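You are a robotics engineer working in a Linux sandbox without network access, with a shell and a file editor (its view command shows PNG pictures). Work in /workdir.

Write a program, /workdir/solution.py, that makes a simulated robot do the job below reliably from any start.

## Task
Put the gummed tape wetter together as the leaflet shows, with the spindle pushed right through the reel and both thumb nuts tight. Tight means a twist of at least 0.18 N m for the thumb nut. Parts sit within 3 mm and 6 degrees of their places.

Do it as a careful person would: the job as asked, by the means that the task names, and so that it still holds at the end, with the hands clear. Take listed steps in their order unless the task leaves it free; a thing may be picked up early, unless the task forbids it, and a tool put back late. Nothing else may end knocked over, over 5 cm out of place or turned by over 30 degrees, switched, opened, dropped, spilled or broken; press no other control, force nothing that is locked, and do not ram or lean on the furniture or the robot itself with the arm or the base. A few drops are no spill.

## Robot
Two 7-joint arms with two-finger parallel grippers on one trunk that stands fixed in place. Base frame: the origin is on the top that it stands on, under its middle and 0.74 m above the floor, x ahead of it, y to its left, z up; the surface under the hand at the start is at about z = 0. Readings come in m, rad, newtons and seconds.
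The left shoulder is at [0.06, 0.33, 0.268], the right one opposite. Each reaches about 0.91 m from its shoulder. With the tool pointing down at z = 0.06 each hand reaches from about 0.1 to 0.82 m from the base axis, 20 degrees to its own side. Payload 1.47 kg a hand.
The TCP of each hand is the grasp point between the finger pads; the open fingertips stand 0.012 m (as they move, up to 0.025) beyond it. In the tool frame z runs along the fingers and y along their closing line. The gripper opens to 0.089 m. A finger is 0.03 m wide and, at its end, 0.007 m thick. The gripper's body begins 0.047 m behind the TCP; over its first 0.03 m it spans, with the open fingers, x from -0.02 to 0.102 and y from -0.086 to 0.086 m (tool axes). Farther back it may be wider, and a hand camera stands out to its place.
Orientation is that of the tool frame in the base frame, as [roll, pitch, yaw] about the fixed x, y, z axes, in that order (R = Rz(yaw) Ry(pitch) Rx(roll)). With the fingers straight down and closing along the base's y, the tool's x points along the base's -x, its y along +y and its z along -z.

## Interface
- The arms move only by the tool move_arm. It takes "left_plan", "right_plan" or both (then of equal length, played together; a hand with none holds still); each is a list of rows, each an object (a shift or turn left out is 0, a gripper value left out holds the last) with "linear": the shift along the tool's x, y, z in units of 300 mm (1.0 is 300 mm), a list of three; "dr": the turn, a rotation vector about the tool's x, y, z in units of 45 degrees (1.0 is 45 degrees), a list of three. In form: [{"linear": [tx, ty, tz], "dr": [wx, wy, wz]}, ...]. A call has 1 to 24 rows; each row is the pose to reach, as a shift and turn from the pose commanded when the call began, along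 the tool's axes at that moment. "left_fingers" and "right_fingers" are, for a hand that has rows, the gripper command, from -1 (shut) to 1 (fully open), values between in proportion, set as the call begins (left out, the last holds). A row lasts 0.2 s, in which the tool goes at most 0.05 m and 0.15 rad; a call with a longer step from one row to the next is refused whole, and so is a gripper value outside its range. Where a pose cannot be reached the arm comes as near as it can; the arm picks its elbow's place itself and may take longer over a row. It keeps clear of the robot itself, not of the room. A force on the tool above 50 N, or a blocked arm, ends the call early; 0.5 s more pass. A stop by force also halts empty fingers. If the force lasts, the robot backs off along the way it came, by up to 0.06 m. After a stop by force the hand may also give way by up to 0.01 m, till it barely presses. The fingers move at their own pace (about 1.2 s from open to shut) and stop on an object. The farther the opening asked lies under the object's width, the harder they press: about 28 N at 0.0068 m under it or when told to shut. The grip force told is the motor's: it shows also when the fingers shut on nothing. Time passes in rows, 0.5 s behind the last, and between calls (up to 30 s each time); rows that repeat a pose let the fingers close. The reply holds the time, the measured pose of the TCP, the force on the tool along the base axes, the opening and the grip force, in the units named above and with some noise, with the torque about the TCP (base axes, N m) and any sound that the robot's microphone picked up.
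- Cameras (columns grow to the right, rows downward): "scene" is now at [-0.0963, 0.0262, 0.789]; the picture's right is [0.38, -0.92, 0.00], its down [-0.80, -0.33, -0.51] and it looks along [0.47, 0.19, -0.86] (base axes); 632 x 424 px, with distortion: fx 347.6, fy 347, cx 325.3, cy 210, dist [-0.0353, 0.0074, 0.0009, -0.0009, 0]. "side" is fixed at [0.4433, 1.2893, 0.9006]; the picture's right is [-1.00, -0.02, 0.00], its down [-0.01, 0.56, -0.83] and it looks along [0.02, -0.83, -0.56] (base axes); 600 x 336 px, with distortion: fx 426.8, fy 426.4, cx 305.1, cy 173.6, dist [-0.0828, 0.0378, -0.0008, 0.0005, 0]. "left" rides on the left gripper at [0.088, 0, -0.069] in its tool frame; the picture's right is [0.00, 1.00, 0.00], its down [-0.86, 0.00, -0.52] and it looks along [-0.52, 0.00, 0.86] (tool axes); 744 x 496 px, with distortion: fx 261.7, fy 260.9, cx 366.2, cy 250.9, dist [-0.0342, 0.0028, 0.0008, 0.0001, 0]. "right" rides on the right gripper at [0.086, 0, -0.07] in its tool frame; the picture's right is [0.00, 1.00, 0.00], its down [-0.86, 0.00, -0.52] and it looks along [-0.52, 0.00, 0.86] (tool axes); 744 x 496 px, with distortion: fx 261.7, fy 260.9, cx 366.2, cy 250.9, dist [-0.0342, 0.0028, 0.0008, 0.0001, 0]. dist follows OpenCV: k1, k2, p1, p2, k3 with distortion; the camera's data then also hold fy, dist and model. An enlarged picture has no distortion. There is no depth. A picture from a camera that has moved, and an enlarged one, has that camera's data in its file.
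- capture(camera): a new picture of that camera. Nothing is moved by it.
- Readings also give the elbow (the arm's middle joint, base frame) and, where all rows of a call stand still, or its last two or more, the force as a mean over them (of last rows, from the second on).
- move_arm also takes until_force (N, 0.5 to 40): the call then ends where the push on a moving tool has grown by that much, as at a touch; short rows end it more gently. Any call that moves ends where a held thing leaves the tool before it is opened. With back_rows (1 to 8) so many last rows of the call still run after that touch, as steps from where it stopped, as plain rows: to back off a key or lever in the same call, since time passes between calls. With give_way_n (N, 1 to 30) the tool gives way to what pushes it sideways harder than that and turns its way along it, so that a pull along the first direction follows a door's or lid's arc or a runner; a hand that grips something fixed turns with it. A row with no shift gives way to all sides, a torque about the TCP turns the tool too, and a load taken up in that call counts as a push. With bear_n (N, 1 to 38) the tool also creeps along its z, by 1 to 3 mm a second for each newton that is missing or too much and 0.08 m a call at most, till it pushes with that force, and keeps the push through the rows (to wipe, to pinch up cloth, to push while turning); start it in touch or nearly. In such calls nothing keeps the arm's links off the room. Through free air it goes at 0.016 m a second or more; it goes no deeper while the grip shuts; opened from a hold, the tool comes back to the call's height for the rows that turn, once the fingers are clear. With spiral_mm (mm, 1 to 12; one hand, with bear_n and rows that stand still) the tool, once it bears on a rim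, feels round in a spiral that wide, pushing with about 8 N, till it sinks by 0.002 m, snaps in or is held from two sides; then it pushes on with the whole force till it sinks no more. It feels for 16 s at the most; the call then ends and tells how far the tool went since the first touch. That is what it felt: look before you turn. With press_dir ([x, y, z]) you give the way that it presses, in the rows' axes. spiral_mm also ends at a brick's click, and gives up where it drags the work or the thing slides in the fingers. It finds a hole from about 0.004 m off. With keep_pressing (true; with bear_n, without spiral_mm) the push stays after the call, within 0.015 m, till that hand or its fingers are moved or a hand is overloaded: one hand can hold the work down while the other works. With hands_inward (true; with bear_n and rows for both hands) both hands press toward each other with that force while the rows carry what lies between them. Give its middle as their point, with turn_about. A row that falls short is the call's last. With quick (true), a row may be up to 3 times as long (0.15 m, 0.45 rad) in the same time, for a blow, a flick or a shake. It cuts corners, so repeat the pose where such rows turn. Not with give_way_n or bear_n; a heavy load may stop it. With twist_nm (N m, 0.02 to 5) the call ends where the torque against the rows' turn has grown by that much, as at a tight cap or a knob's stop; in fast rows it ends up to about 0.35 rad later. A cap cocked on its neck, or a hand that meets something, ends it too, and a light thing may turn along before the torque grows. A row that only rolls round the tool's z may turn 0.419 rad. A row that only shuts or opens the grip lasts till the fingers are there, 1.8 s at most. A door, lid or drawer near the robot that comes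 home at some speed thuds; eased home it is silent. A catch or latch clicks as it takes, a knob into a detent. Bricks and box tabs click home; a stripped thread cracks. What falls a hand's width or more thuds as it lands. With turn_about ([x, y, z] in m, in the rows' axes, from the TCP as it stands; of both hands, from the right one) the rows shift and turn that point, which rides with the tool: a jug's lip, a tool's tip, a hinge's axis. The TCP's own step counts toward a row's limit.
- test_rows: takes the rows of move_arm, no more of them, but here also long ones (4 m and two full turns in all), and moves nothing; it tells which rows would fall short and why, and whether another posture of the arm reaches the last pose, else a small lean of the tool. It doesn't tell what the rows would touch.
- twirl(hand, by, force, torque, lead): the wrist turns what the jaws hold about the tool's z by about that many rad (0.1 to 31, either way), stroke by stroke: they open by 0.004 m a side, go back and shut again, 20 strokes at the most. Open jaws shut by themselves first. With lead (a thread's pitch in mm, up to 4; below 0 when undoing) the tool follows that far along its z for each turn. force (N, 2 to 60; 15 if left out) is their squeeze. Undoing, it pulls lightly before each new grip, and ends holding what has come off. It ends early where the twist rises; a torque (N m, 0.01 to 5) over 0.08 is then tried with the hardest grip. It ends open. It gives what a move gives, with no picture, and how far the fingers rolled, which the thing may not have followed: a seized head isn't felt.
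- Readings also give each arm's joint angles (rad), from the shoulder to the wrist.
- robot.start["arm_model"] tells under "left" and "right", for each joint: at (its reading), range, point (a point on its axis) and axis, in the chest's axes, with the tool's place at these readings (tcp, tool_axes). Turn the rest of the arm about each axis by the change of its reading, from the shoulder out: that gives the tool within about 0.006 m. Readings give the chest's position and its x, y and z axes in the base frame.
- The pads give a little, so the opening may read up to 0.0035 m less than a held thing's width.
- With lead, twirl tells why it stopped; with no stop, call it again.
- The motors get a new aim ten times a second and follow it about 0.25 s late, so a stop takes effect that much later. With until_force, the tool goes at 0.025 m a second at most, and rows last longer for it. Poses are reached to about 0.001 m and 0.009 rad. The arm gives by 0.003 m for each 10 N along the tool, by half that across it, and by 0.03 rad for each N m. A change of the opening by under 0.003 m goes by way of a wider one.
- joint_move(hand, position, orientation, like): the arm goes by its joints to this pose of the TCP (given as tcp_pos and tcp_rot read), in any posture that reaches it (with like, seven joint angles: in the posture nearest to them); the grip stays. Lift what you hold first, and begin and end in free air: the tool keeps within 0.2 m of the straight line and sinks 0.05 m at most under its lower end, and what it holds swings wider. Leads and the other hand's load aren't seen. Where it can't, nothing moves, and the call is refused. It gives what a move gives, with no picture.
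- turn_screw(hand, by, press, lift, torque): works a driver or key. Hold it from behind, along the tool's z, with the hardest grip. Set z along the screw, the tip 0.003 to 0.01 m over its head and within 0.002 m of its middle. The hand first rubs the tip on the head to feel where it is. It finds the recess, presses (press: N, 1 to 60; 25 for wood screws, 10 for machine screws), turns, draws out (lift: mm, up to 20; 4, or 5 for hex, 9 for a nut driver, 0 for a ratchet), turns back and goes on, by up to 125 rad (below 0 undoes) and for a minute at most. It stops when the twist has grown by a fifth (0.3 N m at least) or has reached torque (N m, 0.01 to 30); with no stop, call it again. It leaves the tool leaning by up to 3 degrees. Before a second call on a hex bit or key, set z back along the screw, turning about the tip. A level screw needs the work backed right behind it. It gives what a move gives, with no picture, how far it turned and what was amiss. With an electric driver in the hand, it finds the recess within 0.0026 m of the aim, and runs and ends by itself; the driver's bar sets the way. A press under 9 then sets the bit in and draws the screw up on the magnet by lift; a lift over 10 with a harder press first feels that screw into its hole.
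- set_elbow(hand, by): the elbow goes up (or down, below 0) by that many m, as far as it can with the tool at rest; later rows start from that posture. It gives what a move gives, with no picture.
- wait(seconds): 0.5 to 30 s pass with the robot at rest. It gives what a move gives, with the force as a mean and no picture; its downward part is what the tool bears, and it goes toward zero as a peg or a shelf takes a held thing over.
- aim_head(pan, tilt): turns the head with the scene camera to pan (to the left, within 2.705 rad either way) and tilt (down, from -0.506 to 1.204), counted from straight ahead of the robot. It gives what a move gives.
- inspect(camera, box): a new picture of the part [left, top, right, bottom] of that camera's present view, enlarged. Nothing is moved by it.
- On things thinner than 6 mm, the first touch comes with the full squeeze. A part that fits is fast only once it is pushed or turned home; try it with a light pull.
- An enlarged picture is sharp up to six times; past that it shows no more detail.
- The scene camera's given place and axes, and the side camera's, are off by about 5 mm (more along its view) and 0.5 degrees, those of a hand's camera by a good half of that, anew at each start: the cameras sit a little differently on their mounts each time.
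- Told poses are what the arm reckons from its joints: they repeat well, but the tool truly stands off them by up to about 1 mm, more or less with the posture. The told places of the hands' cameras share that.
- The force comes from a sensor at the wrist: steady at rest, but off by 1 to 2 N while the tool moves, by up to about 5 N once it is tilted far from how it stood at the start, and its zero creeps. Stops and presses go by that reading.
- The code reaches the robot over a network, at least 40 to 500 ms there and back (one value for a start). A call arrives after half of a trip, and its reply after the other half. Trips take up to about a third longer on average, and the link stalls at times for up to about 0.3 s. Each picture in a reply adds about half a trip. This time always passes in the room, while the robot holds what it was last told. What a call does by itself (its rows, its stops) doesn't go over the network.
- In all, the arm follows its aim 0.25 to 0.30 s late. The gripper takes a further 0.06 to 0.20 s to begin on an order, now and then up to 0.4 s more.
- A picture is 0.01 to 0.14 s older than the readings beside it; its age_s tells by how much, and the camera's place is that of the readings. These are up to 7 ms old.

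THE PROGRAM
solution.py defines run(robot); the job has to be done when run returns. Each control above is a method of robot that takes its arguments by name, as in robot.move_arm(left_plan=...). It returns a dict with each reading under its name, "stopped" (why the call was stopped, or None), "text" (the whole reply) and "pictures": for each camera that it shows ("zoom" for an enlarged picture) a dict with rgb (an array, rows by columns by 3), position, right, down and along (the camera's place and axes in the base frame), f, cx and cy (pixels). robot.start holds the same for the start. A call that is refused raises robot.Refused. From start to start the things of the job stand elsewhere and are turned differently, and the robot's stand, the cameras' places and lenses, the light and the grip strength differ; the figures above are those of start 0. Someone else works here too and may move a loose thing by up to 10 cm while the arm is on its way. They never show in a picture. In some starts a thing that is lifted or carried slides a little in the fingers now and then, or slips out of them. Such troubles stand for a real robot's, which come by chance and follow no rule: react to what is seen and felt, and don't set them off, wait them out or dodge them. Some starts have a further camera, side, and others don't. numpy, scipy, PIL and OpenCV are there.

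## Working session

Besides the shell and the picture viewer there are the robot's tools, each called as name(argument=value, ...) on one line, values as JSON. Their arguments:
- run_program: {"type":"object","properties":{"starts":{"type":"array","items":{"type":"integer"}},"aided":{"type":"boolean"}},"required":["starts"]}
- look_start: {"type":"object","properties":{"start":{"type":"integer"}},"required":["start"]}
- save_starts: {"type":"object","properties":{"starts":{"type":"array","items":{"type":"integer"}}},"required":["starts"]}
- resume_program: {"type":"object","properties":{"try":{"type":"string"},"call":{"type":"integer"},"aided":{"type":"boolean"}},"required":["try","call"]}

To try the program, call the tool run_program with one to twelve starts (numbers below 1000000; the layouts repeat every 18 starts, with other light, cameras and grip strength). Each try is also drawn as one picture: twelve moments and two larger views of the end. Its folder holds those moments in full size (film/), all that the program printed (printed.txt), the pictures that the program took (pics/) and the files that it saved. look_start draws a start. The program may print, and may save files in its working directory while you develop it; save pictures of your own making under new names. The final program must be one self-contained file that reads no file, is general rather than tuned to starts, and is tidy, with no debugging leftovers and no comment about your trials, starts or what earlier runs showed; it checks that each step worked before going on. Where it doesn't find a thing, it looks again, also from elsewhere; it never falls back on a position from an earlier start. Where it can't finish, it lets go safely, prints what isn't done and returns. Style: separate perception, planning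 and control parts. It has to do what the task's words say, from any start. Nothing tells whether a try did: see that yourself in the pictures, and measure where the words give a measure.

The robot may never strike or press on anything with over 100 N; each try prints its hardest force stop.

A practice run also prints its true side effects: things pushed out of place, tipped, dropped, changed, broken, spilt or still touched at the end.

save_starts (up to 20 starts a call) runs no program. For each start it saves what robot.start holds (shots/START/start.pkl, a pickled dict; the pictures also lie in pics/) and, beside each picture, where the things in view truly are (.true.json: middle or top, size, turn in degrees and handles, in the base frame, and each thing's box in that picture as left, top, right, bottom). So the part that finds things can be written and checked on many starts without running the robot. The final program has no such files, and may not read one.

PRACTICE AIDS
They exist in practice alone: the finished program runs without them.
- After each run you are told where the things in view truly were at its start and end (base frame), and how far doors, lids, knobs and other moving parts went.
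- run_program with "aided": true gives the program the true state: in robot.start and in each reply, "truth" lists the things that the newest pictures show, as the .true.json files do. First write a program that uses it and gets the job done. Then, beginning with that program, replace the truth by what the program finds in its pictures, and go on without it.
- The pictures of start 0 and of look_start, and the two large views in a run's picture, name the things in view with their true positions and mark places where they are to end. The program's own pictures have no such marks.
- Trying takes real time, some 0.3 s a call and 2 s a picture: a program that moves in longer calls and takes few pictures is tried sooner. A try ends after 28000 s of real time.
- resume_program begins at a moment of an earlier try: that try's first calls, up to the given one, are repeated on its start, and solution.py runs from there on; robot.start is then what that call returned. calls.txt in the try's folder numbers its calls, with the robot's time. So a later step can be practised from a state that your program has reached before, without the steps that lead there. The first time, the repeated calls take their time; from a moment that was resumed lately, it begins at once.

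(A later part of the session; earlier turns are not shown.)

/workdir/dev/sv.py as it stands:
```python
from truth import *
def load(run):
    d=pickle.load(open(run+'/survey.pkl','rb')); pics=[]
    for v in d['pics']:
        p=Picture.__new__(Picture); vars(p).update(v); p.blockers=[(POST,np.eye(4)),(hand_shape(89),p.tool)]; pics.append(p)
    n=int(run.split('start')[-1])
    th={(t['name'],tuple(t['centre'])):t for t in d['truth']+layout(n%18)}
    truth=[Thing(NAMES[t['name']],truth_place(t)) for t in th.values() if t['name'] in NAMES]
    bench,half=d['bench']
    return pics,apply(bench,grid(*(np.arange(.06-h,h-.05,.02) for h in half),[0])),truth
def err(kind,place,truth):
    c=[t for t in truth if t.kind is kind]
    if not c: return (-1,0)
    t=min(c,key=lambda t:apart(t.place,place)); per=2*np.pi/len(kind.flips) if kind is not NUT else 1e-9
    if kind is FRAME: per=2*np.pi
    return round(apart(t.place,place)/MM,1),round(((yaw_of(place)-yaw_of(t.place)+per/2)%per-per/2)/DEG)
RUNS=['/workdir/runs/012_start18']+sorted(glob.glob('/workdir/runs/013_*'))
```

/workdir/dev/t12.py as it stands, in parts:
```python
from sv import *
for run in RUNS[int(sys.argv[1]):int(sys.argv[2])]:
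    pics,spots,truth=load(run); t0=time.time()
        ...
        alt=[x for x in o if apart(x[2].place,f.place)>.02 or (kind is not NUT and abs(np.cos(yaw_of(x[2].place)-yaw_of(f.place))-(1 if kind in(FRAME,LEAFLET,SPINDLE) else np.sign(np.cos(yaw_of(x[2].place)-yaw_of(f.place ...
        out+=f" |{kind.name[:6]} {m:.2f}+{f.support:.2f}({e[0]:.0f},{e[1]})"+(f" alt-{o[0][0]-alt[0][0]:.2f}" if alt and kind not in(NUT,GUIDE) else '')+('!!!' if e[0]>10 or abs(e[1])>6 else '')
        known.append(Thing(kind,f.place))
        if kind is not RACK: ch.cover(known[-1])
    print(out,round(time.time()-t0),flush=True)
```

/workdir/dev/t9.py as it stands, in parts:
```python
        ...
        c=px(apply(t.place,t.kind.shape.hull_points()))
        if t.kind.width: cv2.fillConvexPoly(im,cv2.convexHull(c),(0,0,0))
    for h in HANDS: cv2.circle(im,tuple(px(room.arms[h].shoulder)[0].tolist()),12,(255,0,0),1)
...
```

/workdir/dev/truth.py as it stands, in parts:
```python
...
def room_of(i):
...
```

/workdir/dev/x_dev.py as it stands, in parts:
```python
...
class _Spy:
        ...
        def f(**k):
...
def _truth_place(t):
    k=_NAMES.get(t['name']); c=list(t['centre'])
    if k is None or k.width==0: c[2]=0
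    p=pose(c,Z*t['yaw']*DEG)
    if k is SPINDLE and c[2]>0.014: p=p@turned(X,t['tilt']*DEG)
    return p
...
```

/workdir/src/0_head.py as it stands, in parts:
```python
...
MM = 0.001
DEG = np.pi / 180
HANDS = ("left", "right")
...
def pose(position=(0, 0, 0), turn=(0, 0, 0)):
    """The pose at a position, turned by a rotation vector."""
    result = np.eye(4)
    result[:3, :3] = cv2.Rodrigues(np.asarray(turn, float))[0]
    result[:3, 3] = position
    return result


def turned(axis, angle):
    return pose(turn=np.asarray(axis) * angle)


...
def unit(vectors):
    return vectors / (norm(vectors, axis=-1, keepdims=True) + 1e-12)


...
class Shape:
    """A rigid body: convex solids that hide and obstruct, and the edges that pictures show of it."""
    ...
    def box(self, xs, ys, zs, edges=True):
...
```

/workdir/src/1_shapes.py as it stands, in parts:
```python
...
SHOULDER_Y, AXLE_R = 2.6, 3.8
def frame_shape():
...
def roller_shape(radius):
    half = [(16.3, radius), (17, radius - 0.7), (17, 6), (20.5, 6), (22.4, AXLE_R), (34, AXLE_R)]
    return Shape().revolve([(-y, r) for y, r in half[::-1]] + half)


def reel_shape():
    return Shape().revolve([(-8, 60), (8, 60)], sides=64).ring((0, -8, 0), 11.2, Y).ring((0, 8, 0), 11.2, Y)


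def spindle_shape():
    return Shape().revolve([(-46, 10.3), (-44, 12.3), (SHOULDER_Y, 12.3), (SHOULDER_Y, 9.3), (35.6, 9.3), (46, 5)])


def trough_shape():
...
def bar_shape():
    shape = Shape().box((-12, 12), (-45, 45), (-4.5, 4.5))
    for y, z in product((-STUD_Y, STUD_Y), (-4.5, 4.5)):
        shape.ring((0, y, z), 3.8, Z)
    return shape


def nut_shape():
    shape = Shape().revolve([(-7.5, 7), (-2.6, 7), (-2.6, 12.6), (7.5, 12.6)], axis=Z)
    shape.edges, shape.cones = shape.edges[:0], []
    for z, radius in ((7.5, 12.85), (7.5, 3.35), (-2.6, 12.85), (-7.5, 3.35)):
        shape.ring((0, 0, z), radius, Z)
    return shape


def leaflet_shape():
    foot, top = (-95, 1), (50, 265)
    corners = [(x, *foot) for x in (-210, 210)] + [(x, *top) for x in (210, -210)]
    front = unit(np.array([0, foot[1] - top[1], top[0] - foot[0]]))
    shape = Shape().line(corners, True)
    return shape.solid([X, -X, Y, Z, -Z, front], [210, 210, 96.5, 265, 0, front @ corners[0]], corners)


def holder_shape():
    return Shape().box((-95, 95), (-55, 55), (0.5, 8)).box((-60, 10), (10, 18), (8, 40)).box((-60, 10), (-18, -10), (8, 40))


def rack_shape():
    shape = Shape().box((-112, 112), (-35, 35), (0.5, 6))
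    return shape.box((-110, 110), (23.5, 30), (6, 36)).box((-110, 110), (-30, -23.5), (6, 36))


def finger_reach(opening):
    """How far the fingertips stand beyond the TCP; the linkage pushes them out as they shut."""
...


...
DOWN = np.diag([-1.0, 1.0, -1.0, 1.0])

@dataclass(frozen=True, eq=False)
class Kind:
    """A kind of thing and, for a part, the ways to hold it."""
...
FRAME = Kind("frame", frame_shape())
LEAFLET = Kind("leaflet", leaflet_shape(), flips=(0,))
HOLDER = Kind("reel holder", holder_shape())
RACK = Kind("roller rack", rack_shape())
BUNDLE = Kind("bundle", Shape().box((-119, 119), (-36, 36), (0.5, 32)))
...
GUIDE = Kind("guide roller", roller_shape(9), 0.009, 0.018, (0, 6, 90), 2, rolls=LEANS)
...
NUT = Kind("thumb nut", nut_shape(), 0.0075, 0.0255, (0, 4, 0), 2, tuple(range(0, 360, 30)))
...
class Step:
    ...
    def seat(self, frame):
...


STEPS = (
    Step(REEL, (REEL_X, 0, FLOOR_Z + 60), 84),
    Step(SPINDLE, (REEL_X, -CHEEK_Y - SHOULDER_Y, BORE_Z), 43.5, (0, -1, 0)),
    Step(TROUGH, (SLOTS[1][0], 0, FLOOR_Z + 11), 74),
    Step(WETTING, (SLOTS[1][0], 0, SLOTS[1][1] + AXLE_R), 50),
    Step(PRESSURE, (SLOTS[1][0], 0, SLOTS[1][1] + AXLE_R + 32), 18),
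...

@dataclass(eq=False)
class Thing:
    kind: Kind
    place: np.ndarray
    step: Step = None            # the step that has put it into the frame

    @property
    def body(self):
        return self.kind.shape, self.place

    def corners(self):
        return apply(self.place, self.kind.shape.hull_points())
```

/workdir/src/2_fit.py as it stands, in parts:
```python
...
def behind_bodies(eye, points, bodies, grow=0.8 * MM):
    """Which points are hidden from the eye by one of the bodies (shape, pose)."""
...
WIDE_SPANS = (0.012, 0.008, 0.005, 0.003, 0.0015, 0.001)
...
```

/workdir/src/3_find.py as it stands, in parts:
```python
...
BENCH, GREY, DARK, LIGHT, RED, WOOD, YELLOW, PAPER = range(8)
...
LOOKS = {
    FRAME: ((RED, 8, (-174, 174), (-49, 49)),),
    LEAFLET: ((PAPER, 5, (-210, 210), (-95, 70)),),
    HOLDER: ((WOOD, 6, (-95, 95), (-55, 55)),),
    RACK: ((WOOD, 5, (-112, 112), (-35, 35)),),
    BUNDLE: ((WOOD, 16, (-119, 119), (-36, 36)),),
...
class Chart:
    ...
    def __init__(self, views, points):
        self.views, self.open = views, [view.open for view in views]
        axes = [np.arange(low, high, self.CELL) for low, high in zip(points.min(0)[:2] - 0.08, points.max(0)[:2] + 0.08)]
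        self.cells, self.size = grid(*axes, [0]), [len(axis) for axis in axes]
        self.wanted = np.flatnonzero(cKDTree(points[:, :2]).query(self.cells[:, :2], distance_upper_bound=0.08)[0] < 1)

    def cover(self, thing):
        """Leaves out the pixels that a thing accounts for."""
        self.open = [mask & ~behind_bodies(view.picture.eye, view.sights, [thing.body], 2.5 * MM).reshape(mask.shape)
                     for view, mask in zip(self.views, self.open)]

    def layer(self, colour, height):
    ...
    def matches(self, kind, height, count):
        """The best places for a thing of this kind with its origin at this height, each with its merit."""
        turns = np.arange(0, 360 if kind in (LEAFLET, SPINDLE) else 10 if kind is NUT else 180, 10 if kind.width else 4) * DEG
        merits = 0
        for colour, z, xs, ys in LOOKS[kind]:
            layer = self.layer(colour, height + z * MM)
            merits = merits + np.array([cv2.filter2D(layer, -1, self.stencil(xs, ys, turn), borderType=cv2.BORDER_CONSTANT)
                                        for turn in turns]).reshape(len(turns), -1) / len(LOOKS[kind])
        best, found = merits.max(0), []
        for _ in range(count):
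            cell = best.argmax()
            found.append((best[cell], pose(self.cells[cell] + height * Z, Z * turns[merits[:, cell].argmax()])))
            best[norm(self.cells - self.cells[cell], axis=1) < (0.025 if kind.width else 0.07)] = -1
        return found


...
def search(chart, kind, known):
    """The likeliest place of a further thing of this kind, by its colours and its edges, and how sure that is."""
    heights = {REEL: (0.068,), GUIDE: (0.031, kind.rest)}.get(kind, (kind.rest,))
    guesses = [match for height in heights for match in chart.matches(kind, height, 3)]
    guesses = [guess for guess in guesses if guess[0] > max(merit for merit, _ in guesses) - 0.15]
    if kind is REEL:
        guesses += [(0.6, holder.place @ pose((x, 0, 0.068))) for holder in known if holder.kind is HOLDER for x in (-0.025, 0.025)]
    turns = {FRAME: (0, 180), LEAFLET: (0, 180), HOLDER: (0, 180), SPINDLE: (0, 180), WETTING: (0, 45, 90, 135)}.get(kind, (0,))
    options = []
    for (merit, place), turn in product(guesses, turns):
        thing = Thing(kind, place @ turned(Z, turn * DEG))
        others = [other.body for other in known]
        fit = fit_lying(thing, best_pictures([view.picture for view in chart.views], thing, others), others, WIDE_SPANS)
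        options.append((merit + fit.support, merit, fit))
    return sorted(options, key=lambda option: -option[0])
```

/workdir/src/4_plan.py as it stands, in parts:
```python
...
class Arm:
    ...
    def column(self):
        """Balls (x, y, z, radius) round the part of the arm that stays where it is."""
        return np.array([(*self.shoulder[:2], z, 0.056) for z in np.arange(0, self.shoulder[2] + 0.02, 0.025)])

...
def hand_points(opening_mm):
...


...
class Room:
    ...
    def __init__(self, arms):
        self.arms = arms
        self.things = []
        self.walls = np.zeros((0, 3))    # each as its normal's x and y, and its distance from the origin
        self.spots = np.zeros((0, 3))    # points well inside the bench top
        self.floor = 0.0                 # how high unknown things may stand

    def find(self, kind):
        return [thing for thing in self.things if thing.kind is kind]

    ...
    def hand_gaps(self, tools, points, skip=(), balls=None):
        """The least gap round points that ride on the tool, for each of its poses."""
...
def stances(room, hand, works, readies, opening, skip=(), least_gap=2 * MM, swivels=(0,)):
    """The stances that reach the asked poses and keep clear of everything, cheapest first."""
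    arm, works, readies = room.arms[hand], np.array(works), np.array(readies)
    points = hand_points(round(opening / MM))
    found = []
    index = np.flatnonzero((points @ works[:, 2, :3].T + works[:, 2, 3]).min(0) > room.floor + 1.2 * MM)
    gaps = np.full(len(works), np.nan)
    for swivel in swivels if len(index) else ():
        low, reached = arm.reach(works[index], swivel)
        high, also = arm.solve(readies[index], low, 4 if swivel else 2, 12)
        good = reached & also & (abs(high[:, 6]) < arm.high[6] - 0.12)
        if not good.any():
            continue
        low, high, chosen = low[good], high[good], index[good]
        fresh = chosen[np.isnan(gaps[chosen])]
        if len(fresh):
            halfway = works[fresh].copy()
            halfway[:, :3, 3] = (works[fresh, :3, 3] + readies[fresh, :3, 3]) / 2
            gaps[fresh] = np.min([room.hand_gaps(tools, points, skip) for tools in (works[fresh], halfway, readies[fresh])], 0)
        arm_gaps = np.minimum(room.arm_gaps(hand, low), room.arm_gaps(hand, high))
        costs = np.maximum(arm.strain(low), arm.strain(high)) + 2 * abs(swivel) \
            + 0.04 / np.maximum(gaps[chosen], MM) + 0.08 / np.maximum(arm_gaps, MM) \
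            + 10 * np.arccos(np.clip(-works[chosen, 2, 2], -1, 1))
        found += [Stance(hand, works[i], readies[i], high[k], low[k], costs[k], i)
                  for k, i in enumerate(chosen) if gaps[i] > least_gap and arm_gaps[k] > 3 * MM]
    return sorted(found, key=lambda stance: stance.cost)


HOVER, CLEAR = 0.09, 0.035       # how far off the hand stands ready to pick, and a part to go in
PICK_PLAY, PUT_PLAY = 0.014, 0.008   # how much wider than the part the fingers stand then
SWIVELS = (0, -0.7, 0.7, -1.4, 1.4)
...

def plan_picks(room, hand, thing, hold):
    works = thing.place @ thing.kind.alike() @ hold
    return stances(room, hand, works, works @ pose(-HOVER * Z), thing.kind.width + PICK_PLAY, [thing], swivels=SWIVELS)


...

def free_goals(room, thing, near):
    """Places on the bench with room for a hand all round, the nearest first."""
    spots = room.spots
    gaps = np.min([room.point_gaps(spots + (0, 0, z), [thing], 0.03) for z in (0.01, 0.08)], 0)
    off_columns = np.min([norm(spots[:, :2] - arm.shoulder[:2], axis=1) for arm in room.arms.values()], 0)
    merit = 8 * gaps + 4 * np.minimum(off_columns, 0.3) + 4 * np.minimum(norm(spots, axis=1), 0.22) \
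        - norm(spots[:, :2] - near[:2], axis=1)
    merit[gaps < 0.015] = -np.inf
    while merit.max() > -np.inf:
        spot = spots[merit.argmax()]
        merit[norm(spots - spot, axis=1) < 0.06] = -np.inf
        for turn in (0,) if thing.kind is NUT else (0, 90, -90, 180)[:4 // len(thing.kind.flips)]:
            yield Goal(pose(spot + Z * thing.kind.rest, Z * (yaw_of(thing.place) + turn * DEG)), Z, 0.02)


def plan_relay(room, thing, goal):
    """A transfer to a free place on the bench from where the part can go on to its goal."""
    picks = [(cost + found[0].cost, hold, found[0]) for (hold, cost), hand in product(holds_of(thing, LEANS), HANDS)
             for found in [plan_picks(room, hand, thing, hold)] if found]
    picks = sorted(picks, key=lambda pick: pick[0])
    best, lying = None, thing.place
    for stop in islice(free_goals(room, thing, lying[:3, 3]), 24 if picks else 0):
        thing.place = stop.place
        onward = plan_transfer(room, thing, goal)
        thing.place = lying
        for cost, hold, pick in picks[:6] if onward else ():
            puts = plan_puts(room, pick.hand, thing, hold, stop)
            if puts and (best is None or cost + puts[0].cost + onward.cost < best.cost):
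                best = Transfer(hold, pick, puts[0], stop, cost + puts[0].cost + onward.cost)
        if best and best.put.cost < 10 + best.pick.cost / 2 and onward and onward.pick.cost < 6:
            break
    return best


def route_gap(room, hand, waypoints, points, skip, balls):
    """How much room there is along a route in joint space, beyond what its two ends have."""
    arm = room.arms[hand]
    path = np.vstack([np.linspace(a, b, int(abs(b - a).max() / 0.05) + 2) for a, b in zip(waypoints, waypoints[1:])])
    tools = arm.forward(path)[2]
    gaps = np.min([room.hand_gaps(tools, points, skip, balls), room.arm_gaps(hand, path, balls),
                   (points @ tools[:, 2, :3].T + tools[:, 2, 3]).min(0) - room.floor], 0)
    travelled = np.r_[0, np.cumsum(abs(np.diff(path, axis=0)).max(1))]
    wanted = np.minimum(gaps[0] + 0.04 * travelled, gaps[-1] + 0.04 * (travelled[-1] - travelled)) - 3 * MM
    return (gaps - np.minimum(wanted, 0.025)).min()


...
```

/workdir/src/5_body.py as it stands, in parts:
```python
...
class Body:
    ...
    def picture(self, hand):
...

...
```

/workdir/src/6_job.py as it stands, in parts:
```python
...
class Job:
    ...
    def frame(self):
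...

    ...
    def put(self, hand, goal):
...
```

View /workdir/tmp/m.png

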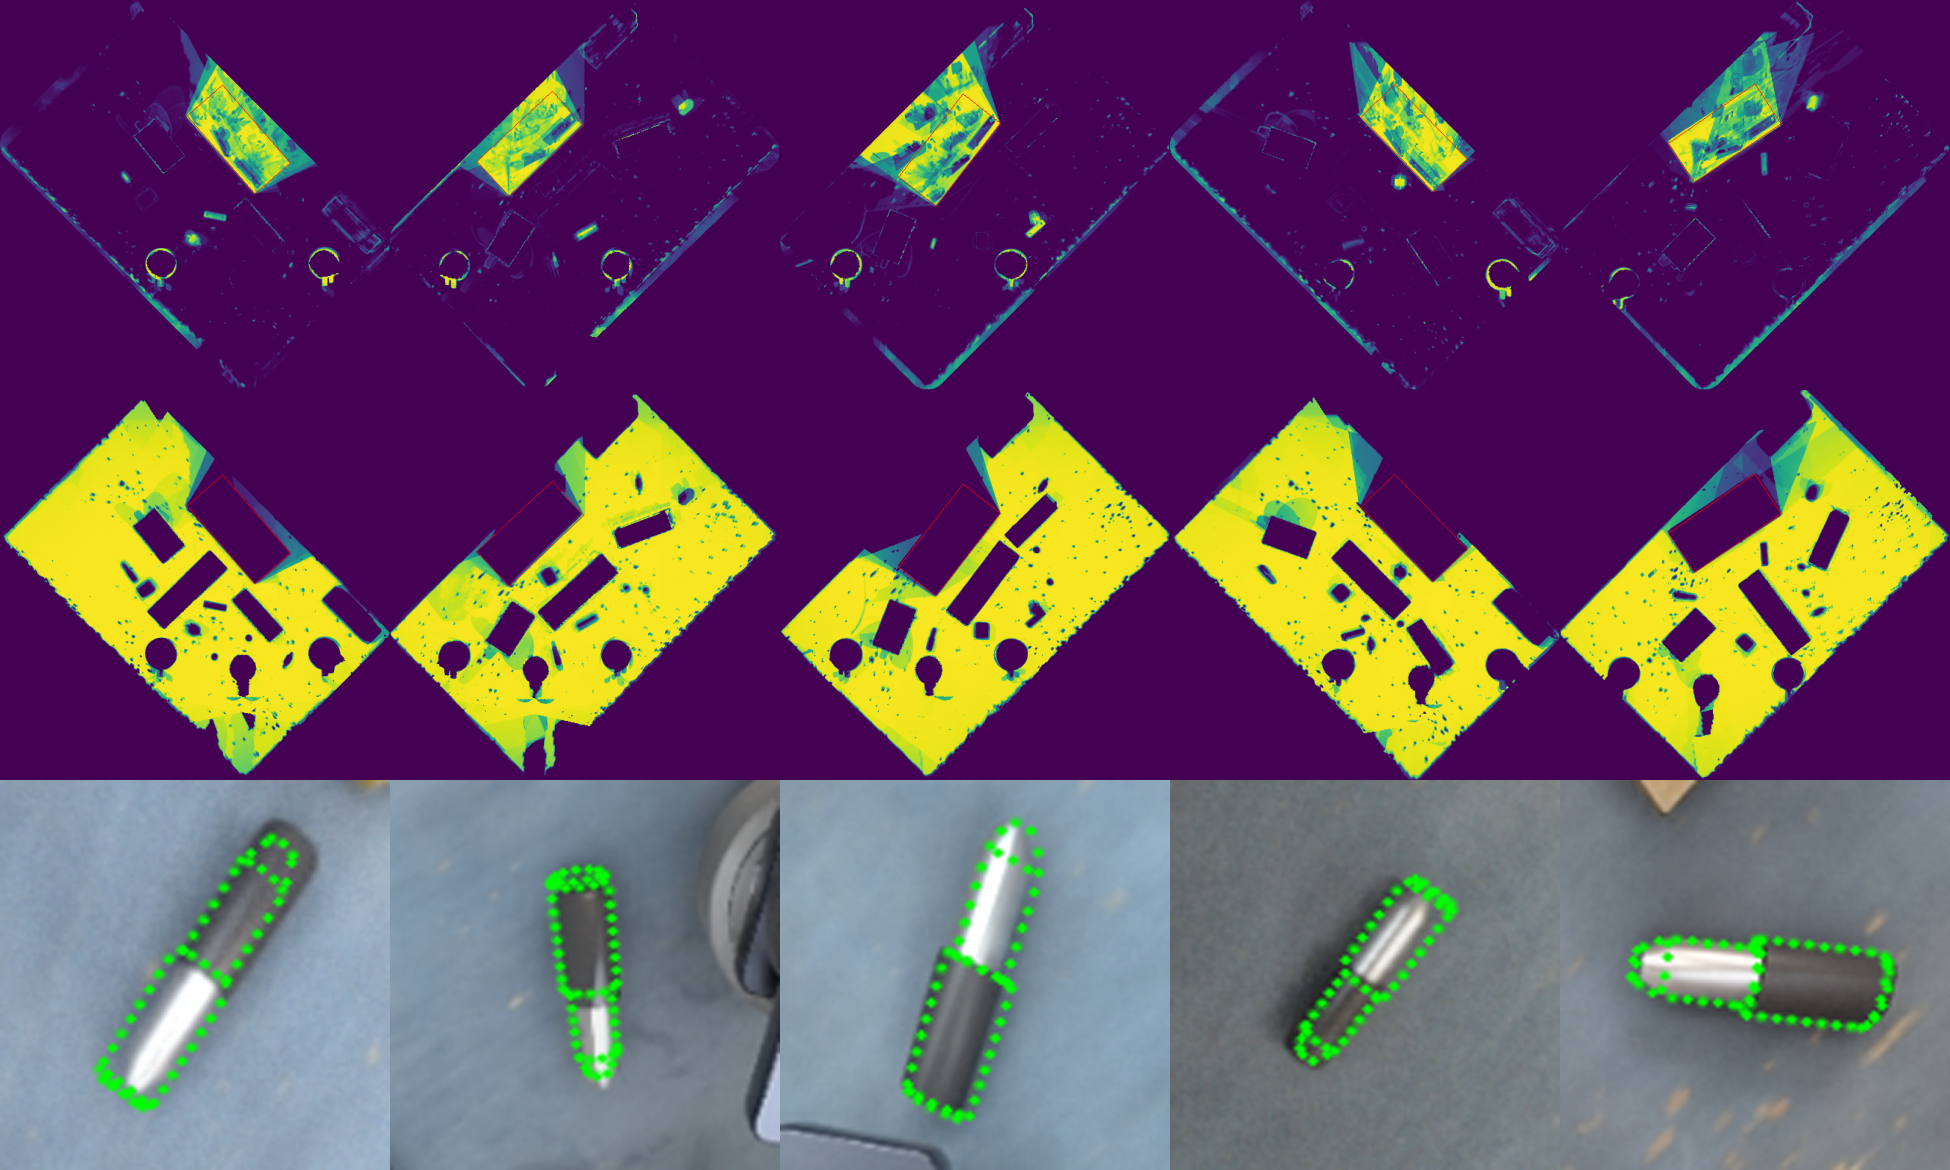

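```bash
cd /workdir; python - <<'E'
def sub(p,a,b):
    s=open(p).read(); assert s.count(a)==1,(p,a); open(p,'w').write(s.replace(a,b))
p='/workdir/src/3_find.py'
sub(p,'''    LEAFLET: ((PAPER, 5, (-210, 210), (-95, 70)),),''','''    LEAFLET: ((PAPER, 5, (-208, 208), (-93, -60)), (PAPER, 5, (-208, 208), (-93, 60))),''')
sub(p,'''        self.views, self.open = views, [view.open for view in views]
''','''        self.views, self.open = views, [view.open for view in views]
''')
sub(p,'''        """Leaves out the pixels that a thing accounts for."""
        self.open = [mask & ~behind_bodies(view.picture.eye, view.sights, [thing.body], 2.5 * MM).reshape(mask.shape)
                     for view, mask in zip(self.views, self.open)]
''','''        """Leaves out the pixels that a thing accounts for; where parts may lie on it, only those of its colour."""
        for index, view in enumerate(self.views):
            covered = behind_bodies(view.picture.eye, view.sights, [thing.body], 2.5 * MM).reshape(view.open.shape)
            if thing.kind in (FRAME, HOLDER, RACK):
                covered &= cv2.resize(view.classes[LOOKS[thing.kind][0][0]], covered.shape[::-1]) > 0.4
            self.open[index] = self.open[index] & ~covered
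''')
sub(p,"turns = {FRAME: (0, 180), LEAFLET: (0, 180), HOLDER","turns = {FRAME: (0, 180), HOLDER")
sub(p,"others, WIDE_SPANS)\n        options","others, (0.02,) * (not kind.width) + WIDE_SPANS)\n        options")
sub('/workdir/src/4_plan.py','''        return np.array([(*self.shoulder[:2], z, 0.056) for z in np.arange(0, self.shoulder[2] + 0.02, 0.025)])''','''        x, y, top = self.shoulder
        return np.array([(x, y, 0, 0.066), (x - 0.07, y, 0.025, 0.032), *((x, y, z, 0.056) for z in np.arange(0.025, top + 0.02, 0.025))])''')
E
cd dev; sed -i 's/if kind is not RACK: ch.cover(known\[-1\])/ch.cover(known[-1])/' t12.py
sed -i "s/    if kind is FRAME: per=2\*np.pi/    if kind is FRAME: per=2*np.pi\n    if kind is SPINDLE: per=np.pi/" sv.py
sed -i "s/pics.append(p)/p.balls=np.vstack([p.balls,fixed_balls(ARMS)]); pics.append(p)/; s/^def load(run):/ARMS=room_of(0).arms\ndef load(run):/" sv.py
python - <<'E'
s=open('t12.py').read()
a=s.index('        out+=f" |'); b=s.index('        known.append')
s=s[:a]+'''        if kind in SHOW or e[0]>10 or abs(e[1])>6 or m+f.support<1.25: out+=f" |{kind.name[:6]} {m:.2f}+{f.support:.2f}({e[0]:.0f},{e[1]})"+(f" alt-{o[0][0]-alt[0][0]:.2f}" if alt and kind not in(NUT,GUIDE) else '')+('!!!' if e[0]>10 or abs(e[1])>6 else '')\n'''+s[b:]
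s=s.replace('for run in','SHOW=(LEAFLET,BUNDLE,GUIDE)\nfor run in',1)
open('t12.py','w').write(s)
E
(OMP_NUM_THREADS=1 python t12.py 0 7 > ../tmp/a.txt & OMP_NUM_THREADS=1 python t12.py 7 13 > ../tmp/b.txt; wait); cat ../tmp/a.txt ../tmp/b.txt
```

```text
start18 |leafle 0.44+0.63(2,-1) alt-0.27 |bundle 0.83+0.62(6,0) |reel 0.56+0.61(6,0) alt-0.21 |guide  0.84+0.75(3,1) |guide  0.84+0.66(2,0) 20
start19 |leafle 0.38+0.66(4,1) alt-0.12 |bundle 0.73+0.57(7,0) |reel 0.60+0.62(6,0) alt-0.35 |guide  0.83+0.65(1,0) |guide  0.84+0.57(0,-3) 19
start20 |leafle 0.37+0.40(38,177) alt-0.09!!! |bundle 0.75+0.67(8,0) |guide  0.90+0.56(0,2) |guide  0.72+0.61(1,1) 19
start21 |leafle 0.44+0.74(7,0) alt-0.24 |bundle 0.58+0.58(-1,0) |reel 0.60+0.62(3,-1) alt-0.30 |guide  0.70+0.62(3,0) |guide  0.67+0.44(12,-24)!!! 20
start22 |leafle 0.43+0.80(7,0) alt-0.24 |bundle 0.55+0.78(-1,0) |guide  0.77+0.72(2,0) |guide  0.84+0.60(4,7)!!! 18
start23 |leafle 0.39+0.66(3,0) alt-0.12 |bundle 0.46+0.75(-1,0) alt-0.42 |reel 0.60+0.64(6,-1) alt-0.30 |guide  0.85+0.65(5,-3) |guide  0.80+0.61(6,-4) 19
start24 |leafle 0.33+0.30(155,-87) alt-0.17!!! |bundle 0.61+0.72(-1,0) |reel 0.59+0.64(4,0) alt-0.34 |wettin 0.72+0.51(6,2) alt-0.08 |guide  0.85+0.59(4,-1) |guide  0.85+0.59(3,0) 22
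start25 |leafle 0.39+0.37(164,-174) alt-0.03!!! |bundle 0.60+0.62(5,0) alt-0.48 |guide  0.86+0.68(2,2) |guide  0.78+0.66(2,1) 19
start26 |leafle 0.35+0.78(3,-1) alt-0.34 |bundle 0.57+0.73(-1,0) |guide  0.84+0.58(5,-4) |guide  0.80+0.57(2,3) 19
start27 |leafle 0.39+0.83(6,0) alt-0.39 |bundle 0.83+0.60(2,0) |reel 0.60+0.63(4,-1) alt-0.21 |guide  0.87+0.59(3,0) |guide  0.69+0.61(2,-1) 18
start28 |leafle 0.38+0.43(126,-179) alt-0.22!!! |bundle 0.66+0.85(3,0) |guide  0.88+0.72(2,0) |guide  0.68+0.68(2,1) 19
start29 |leafle 0.41+0.77(3,0) alt-0.28 |bundle 0.50+0.68(-1,0) alt-0.60 |guide  0.75+0.59(3,-2) |guide  0.76+0.53(5,6) 19
start30 |leafle 0.45+0.41(42,179) alt-0.01!!! |bundle 0.62+0.59(8,0) |reel 0.60+0.56(7,-2) alt-0.29 |guide  0.90+0.67(1,-2) |guide  0.73+0.65(1,0) 19
```

```bash
cd /workdir; python - <<'E'
def sub(p,a,b):
    s=open(p).read(); assert s.count(a)==1,(p,a); open(p,'w').write(s.replace(a,b))
p='/workdir/src/3_find.py'
sub(p,"        best, found = merits.max(0), []\n","""        if kind is LEAFLET:    # it stands to be read, so it faces the robot
            merits *= np.c_[-np.sin(turns), np.cos(turns)] @ unit(self.cells[:, :2]).T > 0.2
        best, found = merits.max(0), []
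""")
E
cd dev; sed -i 's/^SHOW=.*/SHOW=(LEAFLET,)/; s/for kind in \[\*LOOKS\].*/for kind in [FRAME,LEAFLET]:/' t12.py
(OMP_NUM_THREADS=1 python t12.py 0 7 > ../tmp/a.txt & OMP_NUM_THREADS=1 python t12.py 7 13 > ../tmp/b.txt; wait); cat ../tmp/a.txt ../tmp/b.txt
```

```text
start18 |leafle 0.44+0.63(2,-1) alt-0.31 7
start19 |leafle 0.38+0.66(4,1) alt-0.23 6
start20 |leafle 0.37+0.67(5,0) alt-0.35 7
start21 |leafle 0.44+0.74(7,0) alt-0.35 6
start22 |leafle 0.43+0.80(7,0) alt-0.36 6
start23 |leafle 0.39+0.66(3,0) alt-0.27 6
start24 |leafle 0.29+0.66(2,0) alt-0.22 6
start25 |leafle 0.38+0.68(4,0) alt-0.32 6
start26 |leafle 0.35+0.78(3,-1) alt-0.34 6
start27 |leafle 0.39+0.83(6,0) alt-0.39 6
start28 |leafle 0.35+0.91(5,0) alt-0.45 6
start29 |leafle 0.41+0.77(3,0) alt-0.32 6
start30 |leafle 0.42+0.52(3,-2) alt-0.24 6
```

```bash
cd /workdir; python - <<'E'
def sub(p,a,b):
    s=open(p).read(); assert s.count(a)==1,(p,a); open(p,'w').write(s.replace(a,b))
def between(p,a,b,new):
    s=open(p).read(); i=s.index(a); j=s.index(b,i) if b else len(s); open(p,'w').write(s[:i]+new+s[j:])
p='/workdir/src/1_shapes.py'
between(p,'@dataclass(frozen=True, eq=False)\nclass Kind','@dataclass(frozen=True, eq=False)\nclass Step','''@dataclass(frozen=True)
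class Grip:
    """A way to take a part from above (millimetres and degrees)."""
    width: float                 # between the fingers
    depths: tuple                # how far the fingertips may go past the part's origin, the best first
    turn: float = 90             # of the closing line from the part's y
    along: float = 0             # where along the part's y

    def tool(self, pitch, depth, height):
        """The tool's pose in the part's frame. A leaning finger grips by its lower corner, clear of the bench."""
        aside = np.clip(pitch / 4.5, -10, 10) * (abs(pitch) > 12)
        depth = min(depth, (height / MM - 2 - (15.5 - abs(aside)) * np.sin(abs(pitch) * DEG)) / np.cos(pitch * DEG))
        return pose(Y * self.along * MM, Z * self.turn * DEG) @ DOWN @ turned(Y, pitch * DEG) \\
            @ pose((aside * MM, 0, depth * MM - finger_reach(self.width * MM)))


@dataclass(frozen=True, eq=False)
class Kind:
    """A kind of thing and, for a part, the ways to hold it."""
    name: str
    shape: Shape
    rest: float = 0.0            # height of its origin as it lies on the bench
    grips: tuple = ()            # the first is for fitting it, the others for getting it out of a tight spot
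    flips: tuple = (0, 180)      # turns about the upright that leave it the same
    rolls: tuple = (0,)          # turns about its axis that are worth trying

    def alike(self):
        """The turns that leave the part the same."""
        return np.array([turned(Z, flip * DEG) @ turned(Y, roll * DEG) for flip in self.flips for roll in self.rolls])


def roller_kind(name, radius, depths):
    grips = (Grip(2 * radius, depths), Grip(68, (4,), 0), Grip(2 * AXLE_R, (3,), 90, 35), Grip(2 * AXLE_R, (3,), 90, -35))
    return Kind(name, roller_shape(radius), radius * MM, grips, rolls=LEANS)


LEANS = (0, -6, 6, -12, 12, -20, 20, -30, 30)
FRAME = Kind("frame", frame_shape())
LEAFLET = Kind("leaflet", leaflet_shape())
HOLDER = Kind("reel holder", holder_shape())
RACK = Kind("roller rack", rack_shape())
BUNDLE = Kind("bundle", Shape().box((-119, 119), (-36, 36), (0.5, 32)))
REEL = Kind("reel", reel_shape(), 0.060, (Grip(16, (-33, -38), 0),), rolls=LEANS)
SPINDLE = Kind("spindle", spindle_shape(), 0.0125, (Grip(24.6, (8, 4), 90, -25), Grip(18.6, (5,), 90, 21)), (0,), LEANS)
TROUGH = Kind("trough", trough_shape(), 0.011, (Grip(55.5, (2, -2)), Grip(45, (2, -2), 0)))
WETTING = roller_kind("wetting roller", 20, (5, 4))
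PRESSURE = roller_kind("pressure roller", 12, (7, 4))
GUIDE = roller_kind("guide roller", 9, (6, 4))
BAR = Kind("tear bar", bar_shape(), 0.0045, (Grip(24, (2.5, -0.5)), Grip(24, (2.5,), 90, 33), Grip(24, (2.5,), 90, -33)))
NUT = Kind("thumb nut", nut_shape(), 0.0075, (Grip(25.5, (4, 2), 0),), tuple(range(0, 360, 30)))


''')
p='/workdir/src/3_find.py'
s=open(p).read().replace('kind.width','kind.grips'); open(p,'w').write(s)
p='/workdir/src/4_plan.py'
sub(p,'''        self.floor = 0.0                 # how high unknown things may stand
''','''        self.floor = 0.0                 # how high unknown things may stand
        self.shunned = []                # stances that have not worked out
''')
sub(p,'''            + 10 * np.arccos(np.clip(-works[chosen, 2, 2], -1, 1))
''','''            + 10 * np.arccos(np.clip(-works[chosen, 2, 2], -1, 1)) \\
            + sum(7 * (norm(works[chosen] - old.work, axis=(1, 2)) < 0.2) for old in room.shunned if old.hand == hand)
''')
between(p,'def plan_picks','def free_goals','''@dataclass(eq=False)
class Hold:
    """How a part sits in a hand."""
    tool: np.ndarray             # the tool's pose in the part's frame
    width: float
    cost: float = 0.0


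def holds_of(thing, grips, pitches):
    """The ways to hold a part, the upright and deep ones first."""
    holds = [Hold(grip.tool(pitch, depth, thing.place[2, 3]), grip.width * MM,
                  0.1 * abs(pitch) + 3 * (depth < grip.depths[0]) + 4 * (grip is not thing.kind.grips[0]))
             for grip, pitch in product(grips, pitches) for depth in grip.depths]
    return sorted(holds, key=lambda hold: hold.cost)


def plan_picks(room, hand, thing, hold):
    works = thing.place @ thing.kind.alike() @ hold.tool
    return stances(room, hand, works, works @ pose(-HOVER * Z), hold.width + PICK_PLAY, [thing], swivels=SWIVELS)


def plan_puts(room, hand, thing, hold, goal):
    works = goal.place @ thing.kind.alike() @ hold.tool
    readies = pose(goal.way_out * (goal.travel + CLEAR)) @ works
    return stances(room, hand, works, readies, hold.width + PUT_PLAY, [thing], MM, SWIVELS)


@dataclass(eq=False)
class Transfer:
    hold: Hold
    pick: Stance
    put: Stance
    goal: Goal
    cost: float


def plan_transfer(room, thing, goal):
    """The best way to bring a part to its goal in one grip, if there is one."""
    best = None
    pitches = (0,) if thing.kind in (REEL, NUT) else LEANS[:5]
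    for hold, hand in product(holds_of(thing, thing.kind.grips[:1], pitches), HANDS):
        if best and best.cost < best.put.cost + hold.cost + 3:
            break
        puts = plan_puts(room, hand, thing, hold, goal)
        picks = plan_picks(room, hand, thing, hold) if puts else []
        if picks and (best is None or hold.cost + picks[0].cost + puts[0].cost < best.cost):
            best = Transfer(hold, picks[0], puts[0], goal, hold.cost + picks[0].cost + puts[0].cost)
    return best


''')
between(p,'def plan_relay','def route_gap','''def plan_relay(room, thing, goal):
    """A transfer to a free place on the bench from where the part can go on to its goal."""
    picks = []
    for hold, hand in product(holds_of(thing, thing.kind.grips, (*LEANS, -45, 45)), HANDS):
        if len(picks) < 4 or hold.cost < picks[0][0] - 3:
            picks += [(hold.cost + pick.cost, hold, pick) for pick in plan_picks(room, hand, thing, hold)[:1]]
            picks.sort(key=lambda pick: pick[0])
    best, lying = None, thing.place
    for stop in islice(free_goals(room, thing, lying[:3, 3]), 24 if picks else 0):
        thing.place = stop.place
        onward = plan_transfer(room, thing, goal)
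        thing.place = lying
        for cost, hold, pick in picks[:6] if onward else ():
            puts = plan_puts(room, pick.hand, thing, hold, stop)
            if puts and (best is None or cost + puts[0].cost + onward.cost < best.cost):
                best = Transfer(hold, pick, puts[0], stop, cost + puts[0].cost + onward.cost)
        if best and best.put.cost < 10 + best.pick.cost / 2 and onward and onward.pick.cost < 6:
            break
    return best


''')
E
sed -i 's/k.width==0/not k.grips/' dev/truth.py dev/x_dev.py; sed -i 's/t.kind.width/t.kind.grips/' dev/t9.py
cd dev; cat > t14.py <<'E'
from truth import *
import sv
for i,kind in ((6,TROUGH),(9,PRESSURE),(14,WETTING)):
    room=room_of(i); F=room.find(FRAME)[0].place
    for step in STEPS:
        th=[t for t in room.find(step.kind) if t.step is None][0]
        if step.kind is kind: break
        th.step=step; th.place=step.seat(F)
    t0=time.time(); out=[]
    for hold,hand in product(holds_of(th,kind.grips,(*LEANS,-45,45)),HANDS):
        w=th.place@kind.alike()@hold.tool; pts=hand_points(round((hold.width+PICK_PLAY)/MM))
        ok=(pts@w[:,2,:3].T+w[:,2,3]).min(0)>.0012
        g=room.hand_gaps(w[ok],pts,[th]).max() if ok.any() else -1
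        p=plan_picks(room,hand,th,hold)
        out.append((round(p[0].cost,1) if p else 99,round(g/MM),hand,round(hold.width/MM),round(hold.cost,1),round(hold.tool[1,3]/MM)))
    print(i,sorted(out,key=lambda o:(o[0],-o[1]))[:8],time.time()-t0)
E
python t14.py
```

```text
6 [(np.float64(5.0), 14, 'left', 45, 7.0, 0), (np.float64(5.3), 14, 'left', 45, 4.0, 0), (np.float64(5.7), 16, 'left', 45, 7.6, 0), (np.float64(5.9), 14, 'left', 45, 4.6, 0), (np.float64(6.8), 13, 'left', 45, 7.6, 0), (np.float64(7.9), 10, 'left', 45, 4.6, 0), (np.float64(9.3), 14, 'left', 45, 8.2, 0), (np.float64(10.5), 11, 'left', 45, 5.2, 0)] 12.155235767364502
9 [(np.float64(8.3), 10, 'right', 8, 4.6, -37), (np.float64(8.4), 10, 'right', 8, 4.0, -35), (np.float64(8.5), 10, 'right', 8, 5.2, -40), (np.float64(9.2), 10, 'left', 8, 4.6, -37), (np.float64(9.4), 10, 'left', 8, 4.6, 37), (np.float64(9.5), 8, 'left', 8, 4.6, 33), (np.float64(9.6), 10, 'left', 8, 4.0, 35), (np.float64(9.6), 8, 'right', 8, 4.6, -33)] 21.938119888305664
14 [(np.float64(7.7), 12, 'left', 8, 5.2, -40), (np.float64(7.7), 12, 'right', 8, 5.2, -40), (np.float64(7.9), 12, 'left', 8, 4.6, -37), (np.float64(7.9), 12, 'right', 8, 4.6, -37), (np.float64(8.2), 14, 'left', 8, 6.0, -38), (np.float64(8.2), 14, 'right', 8, 6.0, -38), (np.float64(8.4), 11, 'left', 8, 5.2, 40), (np.float64(8.6), 12, 'left', 8, 6.0, 38)] 26.119001150131226
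```

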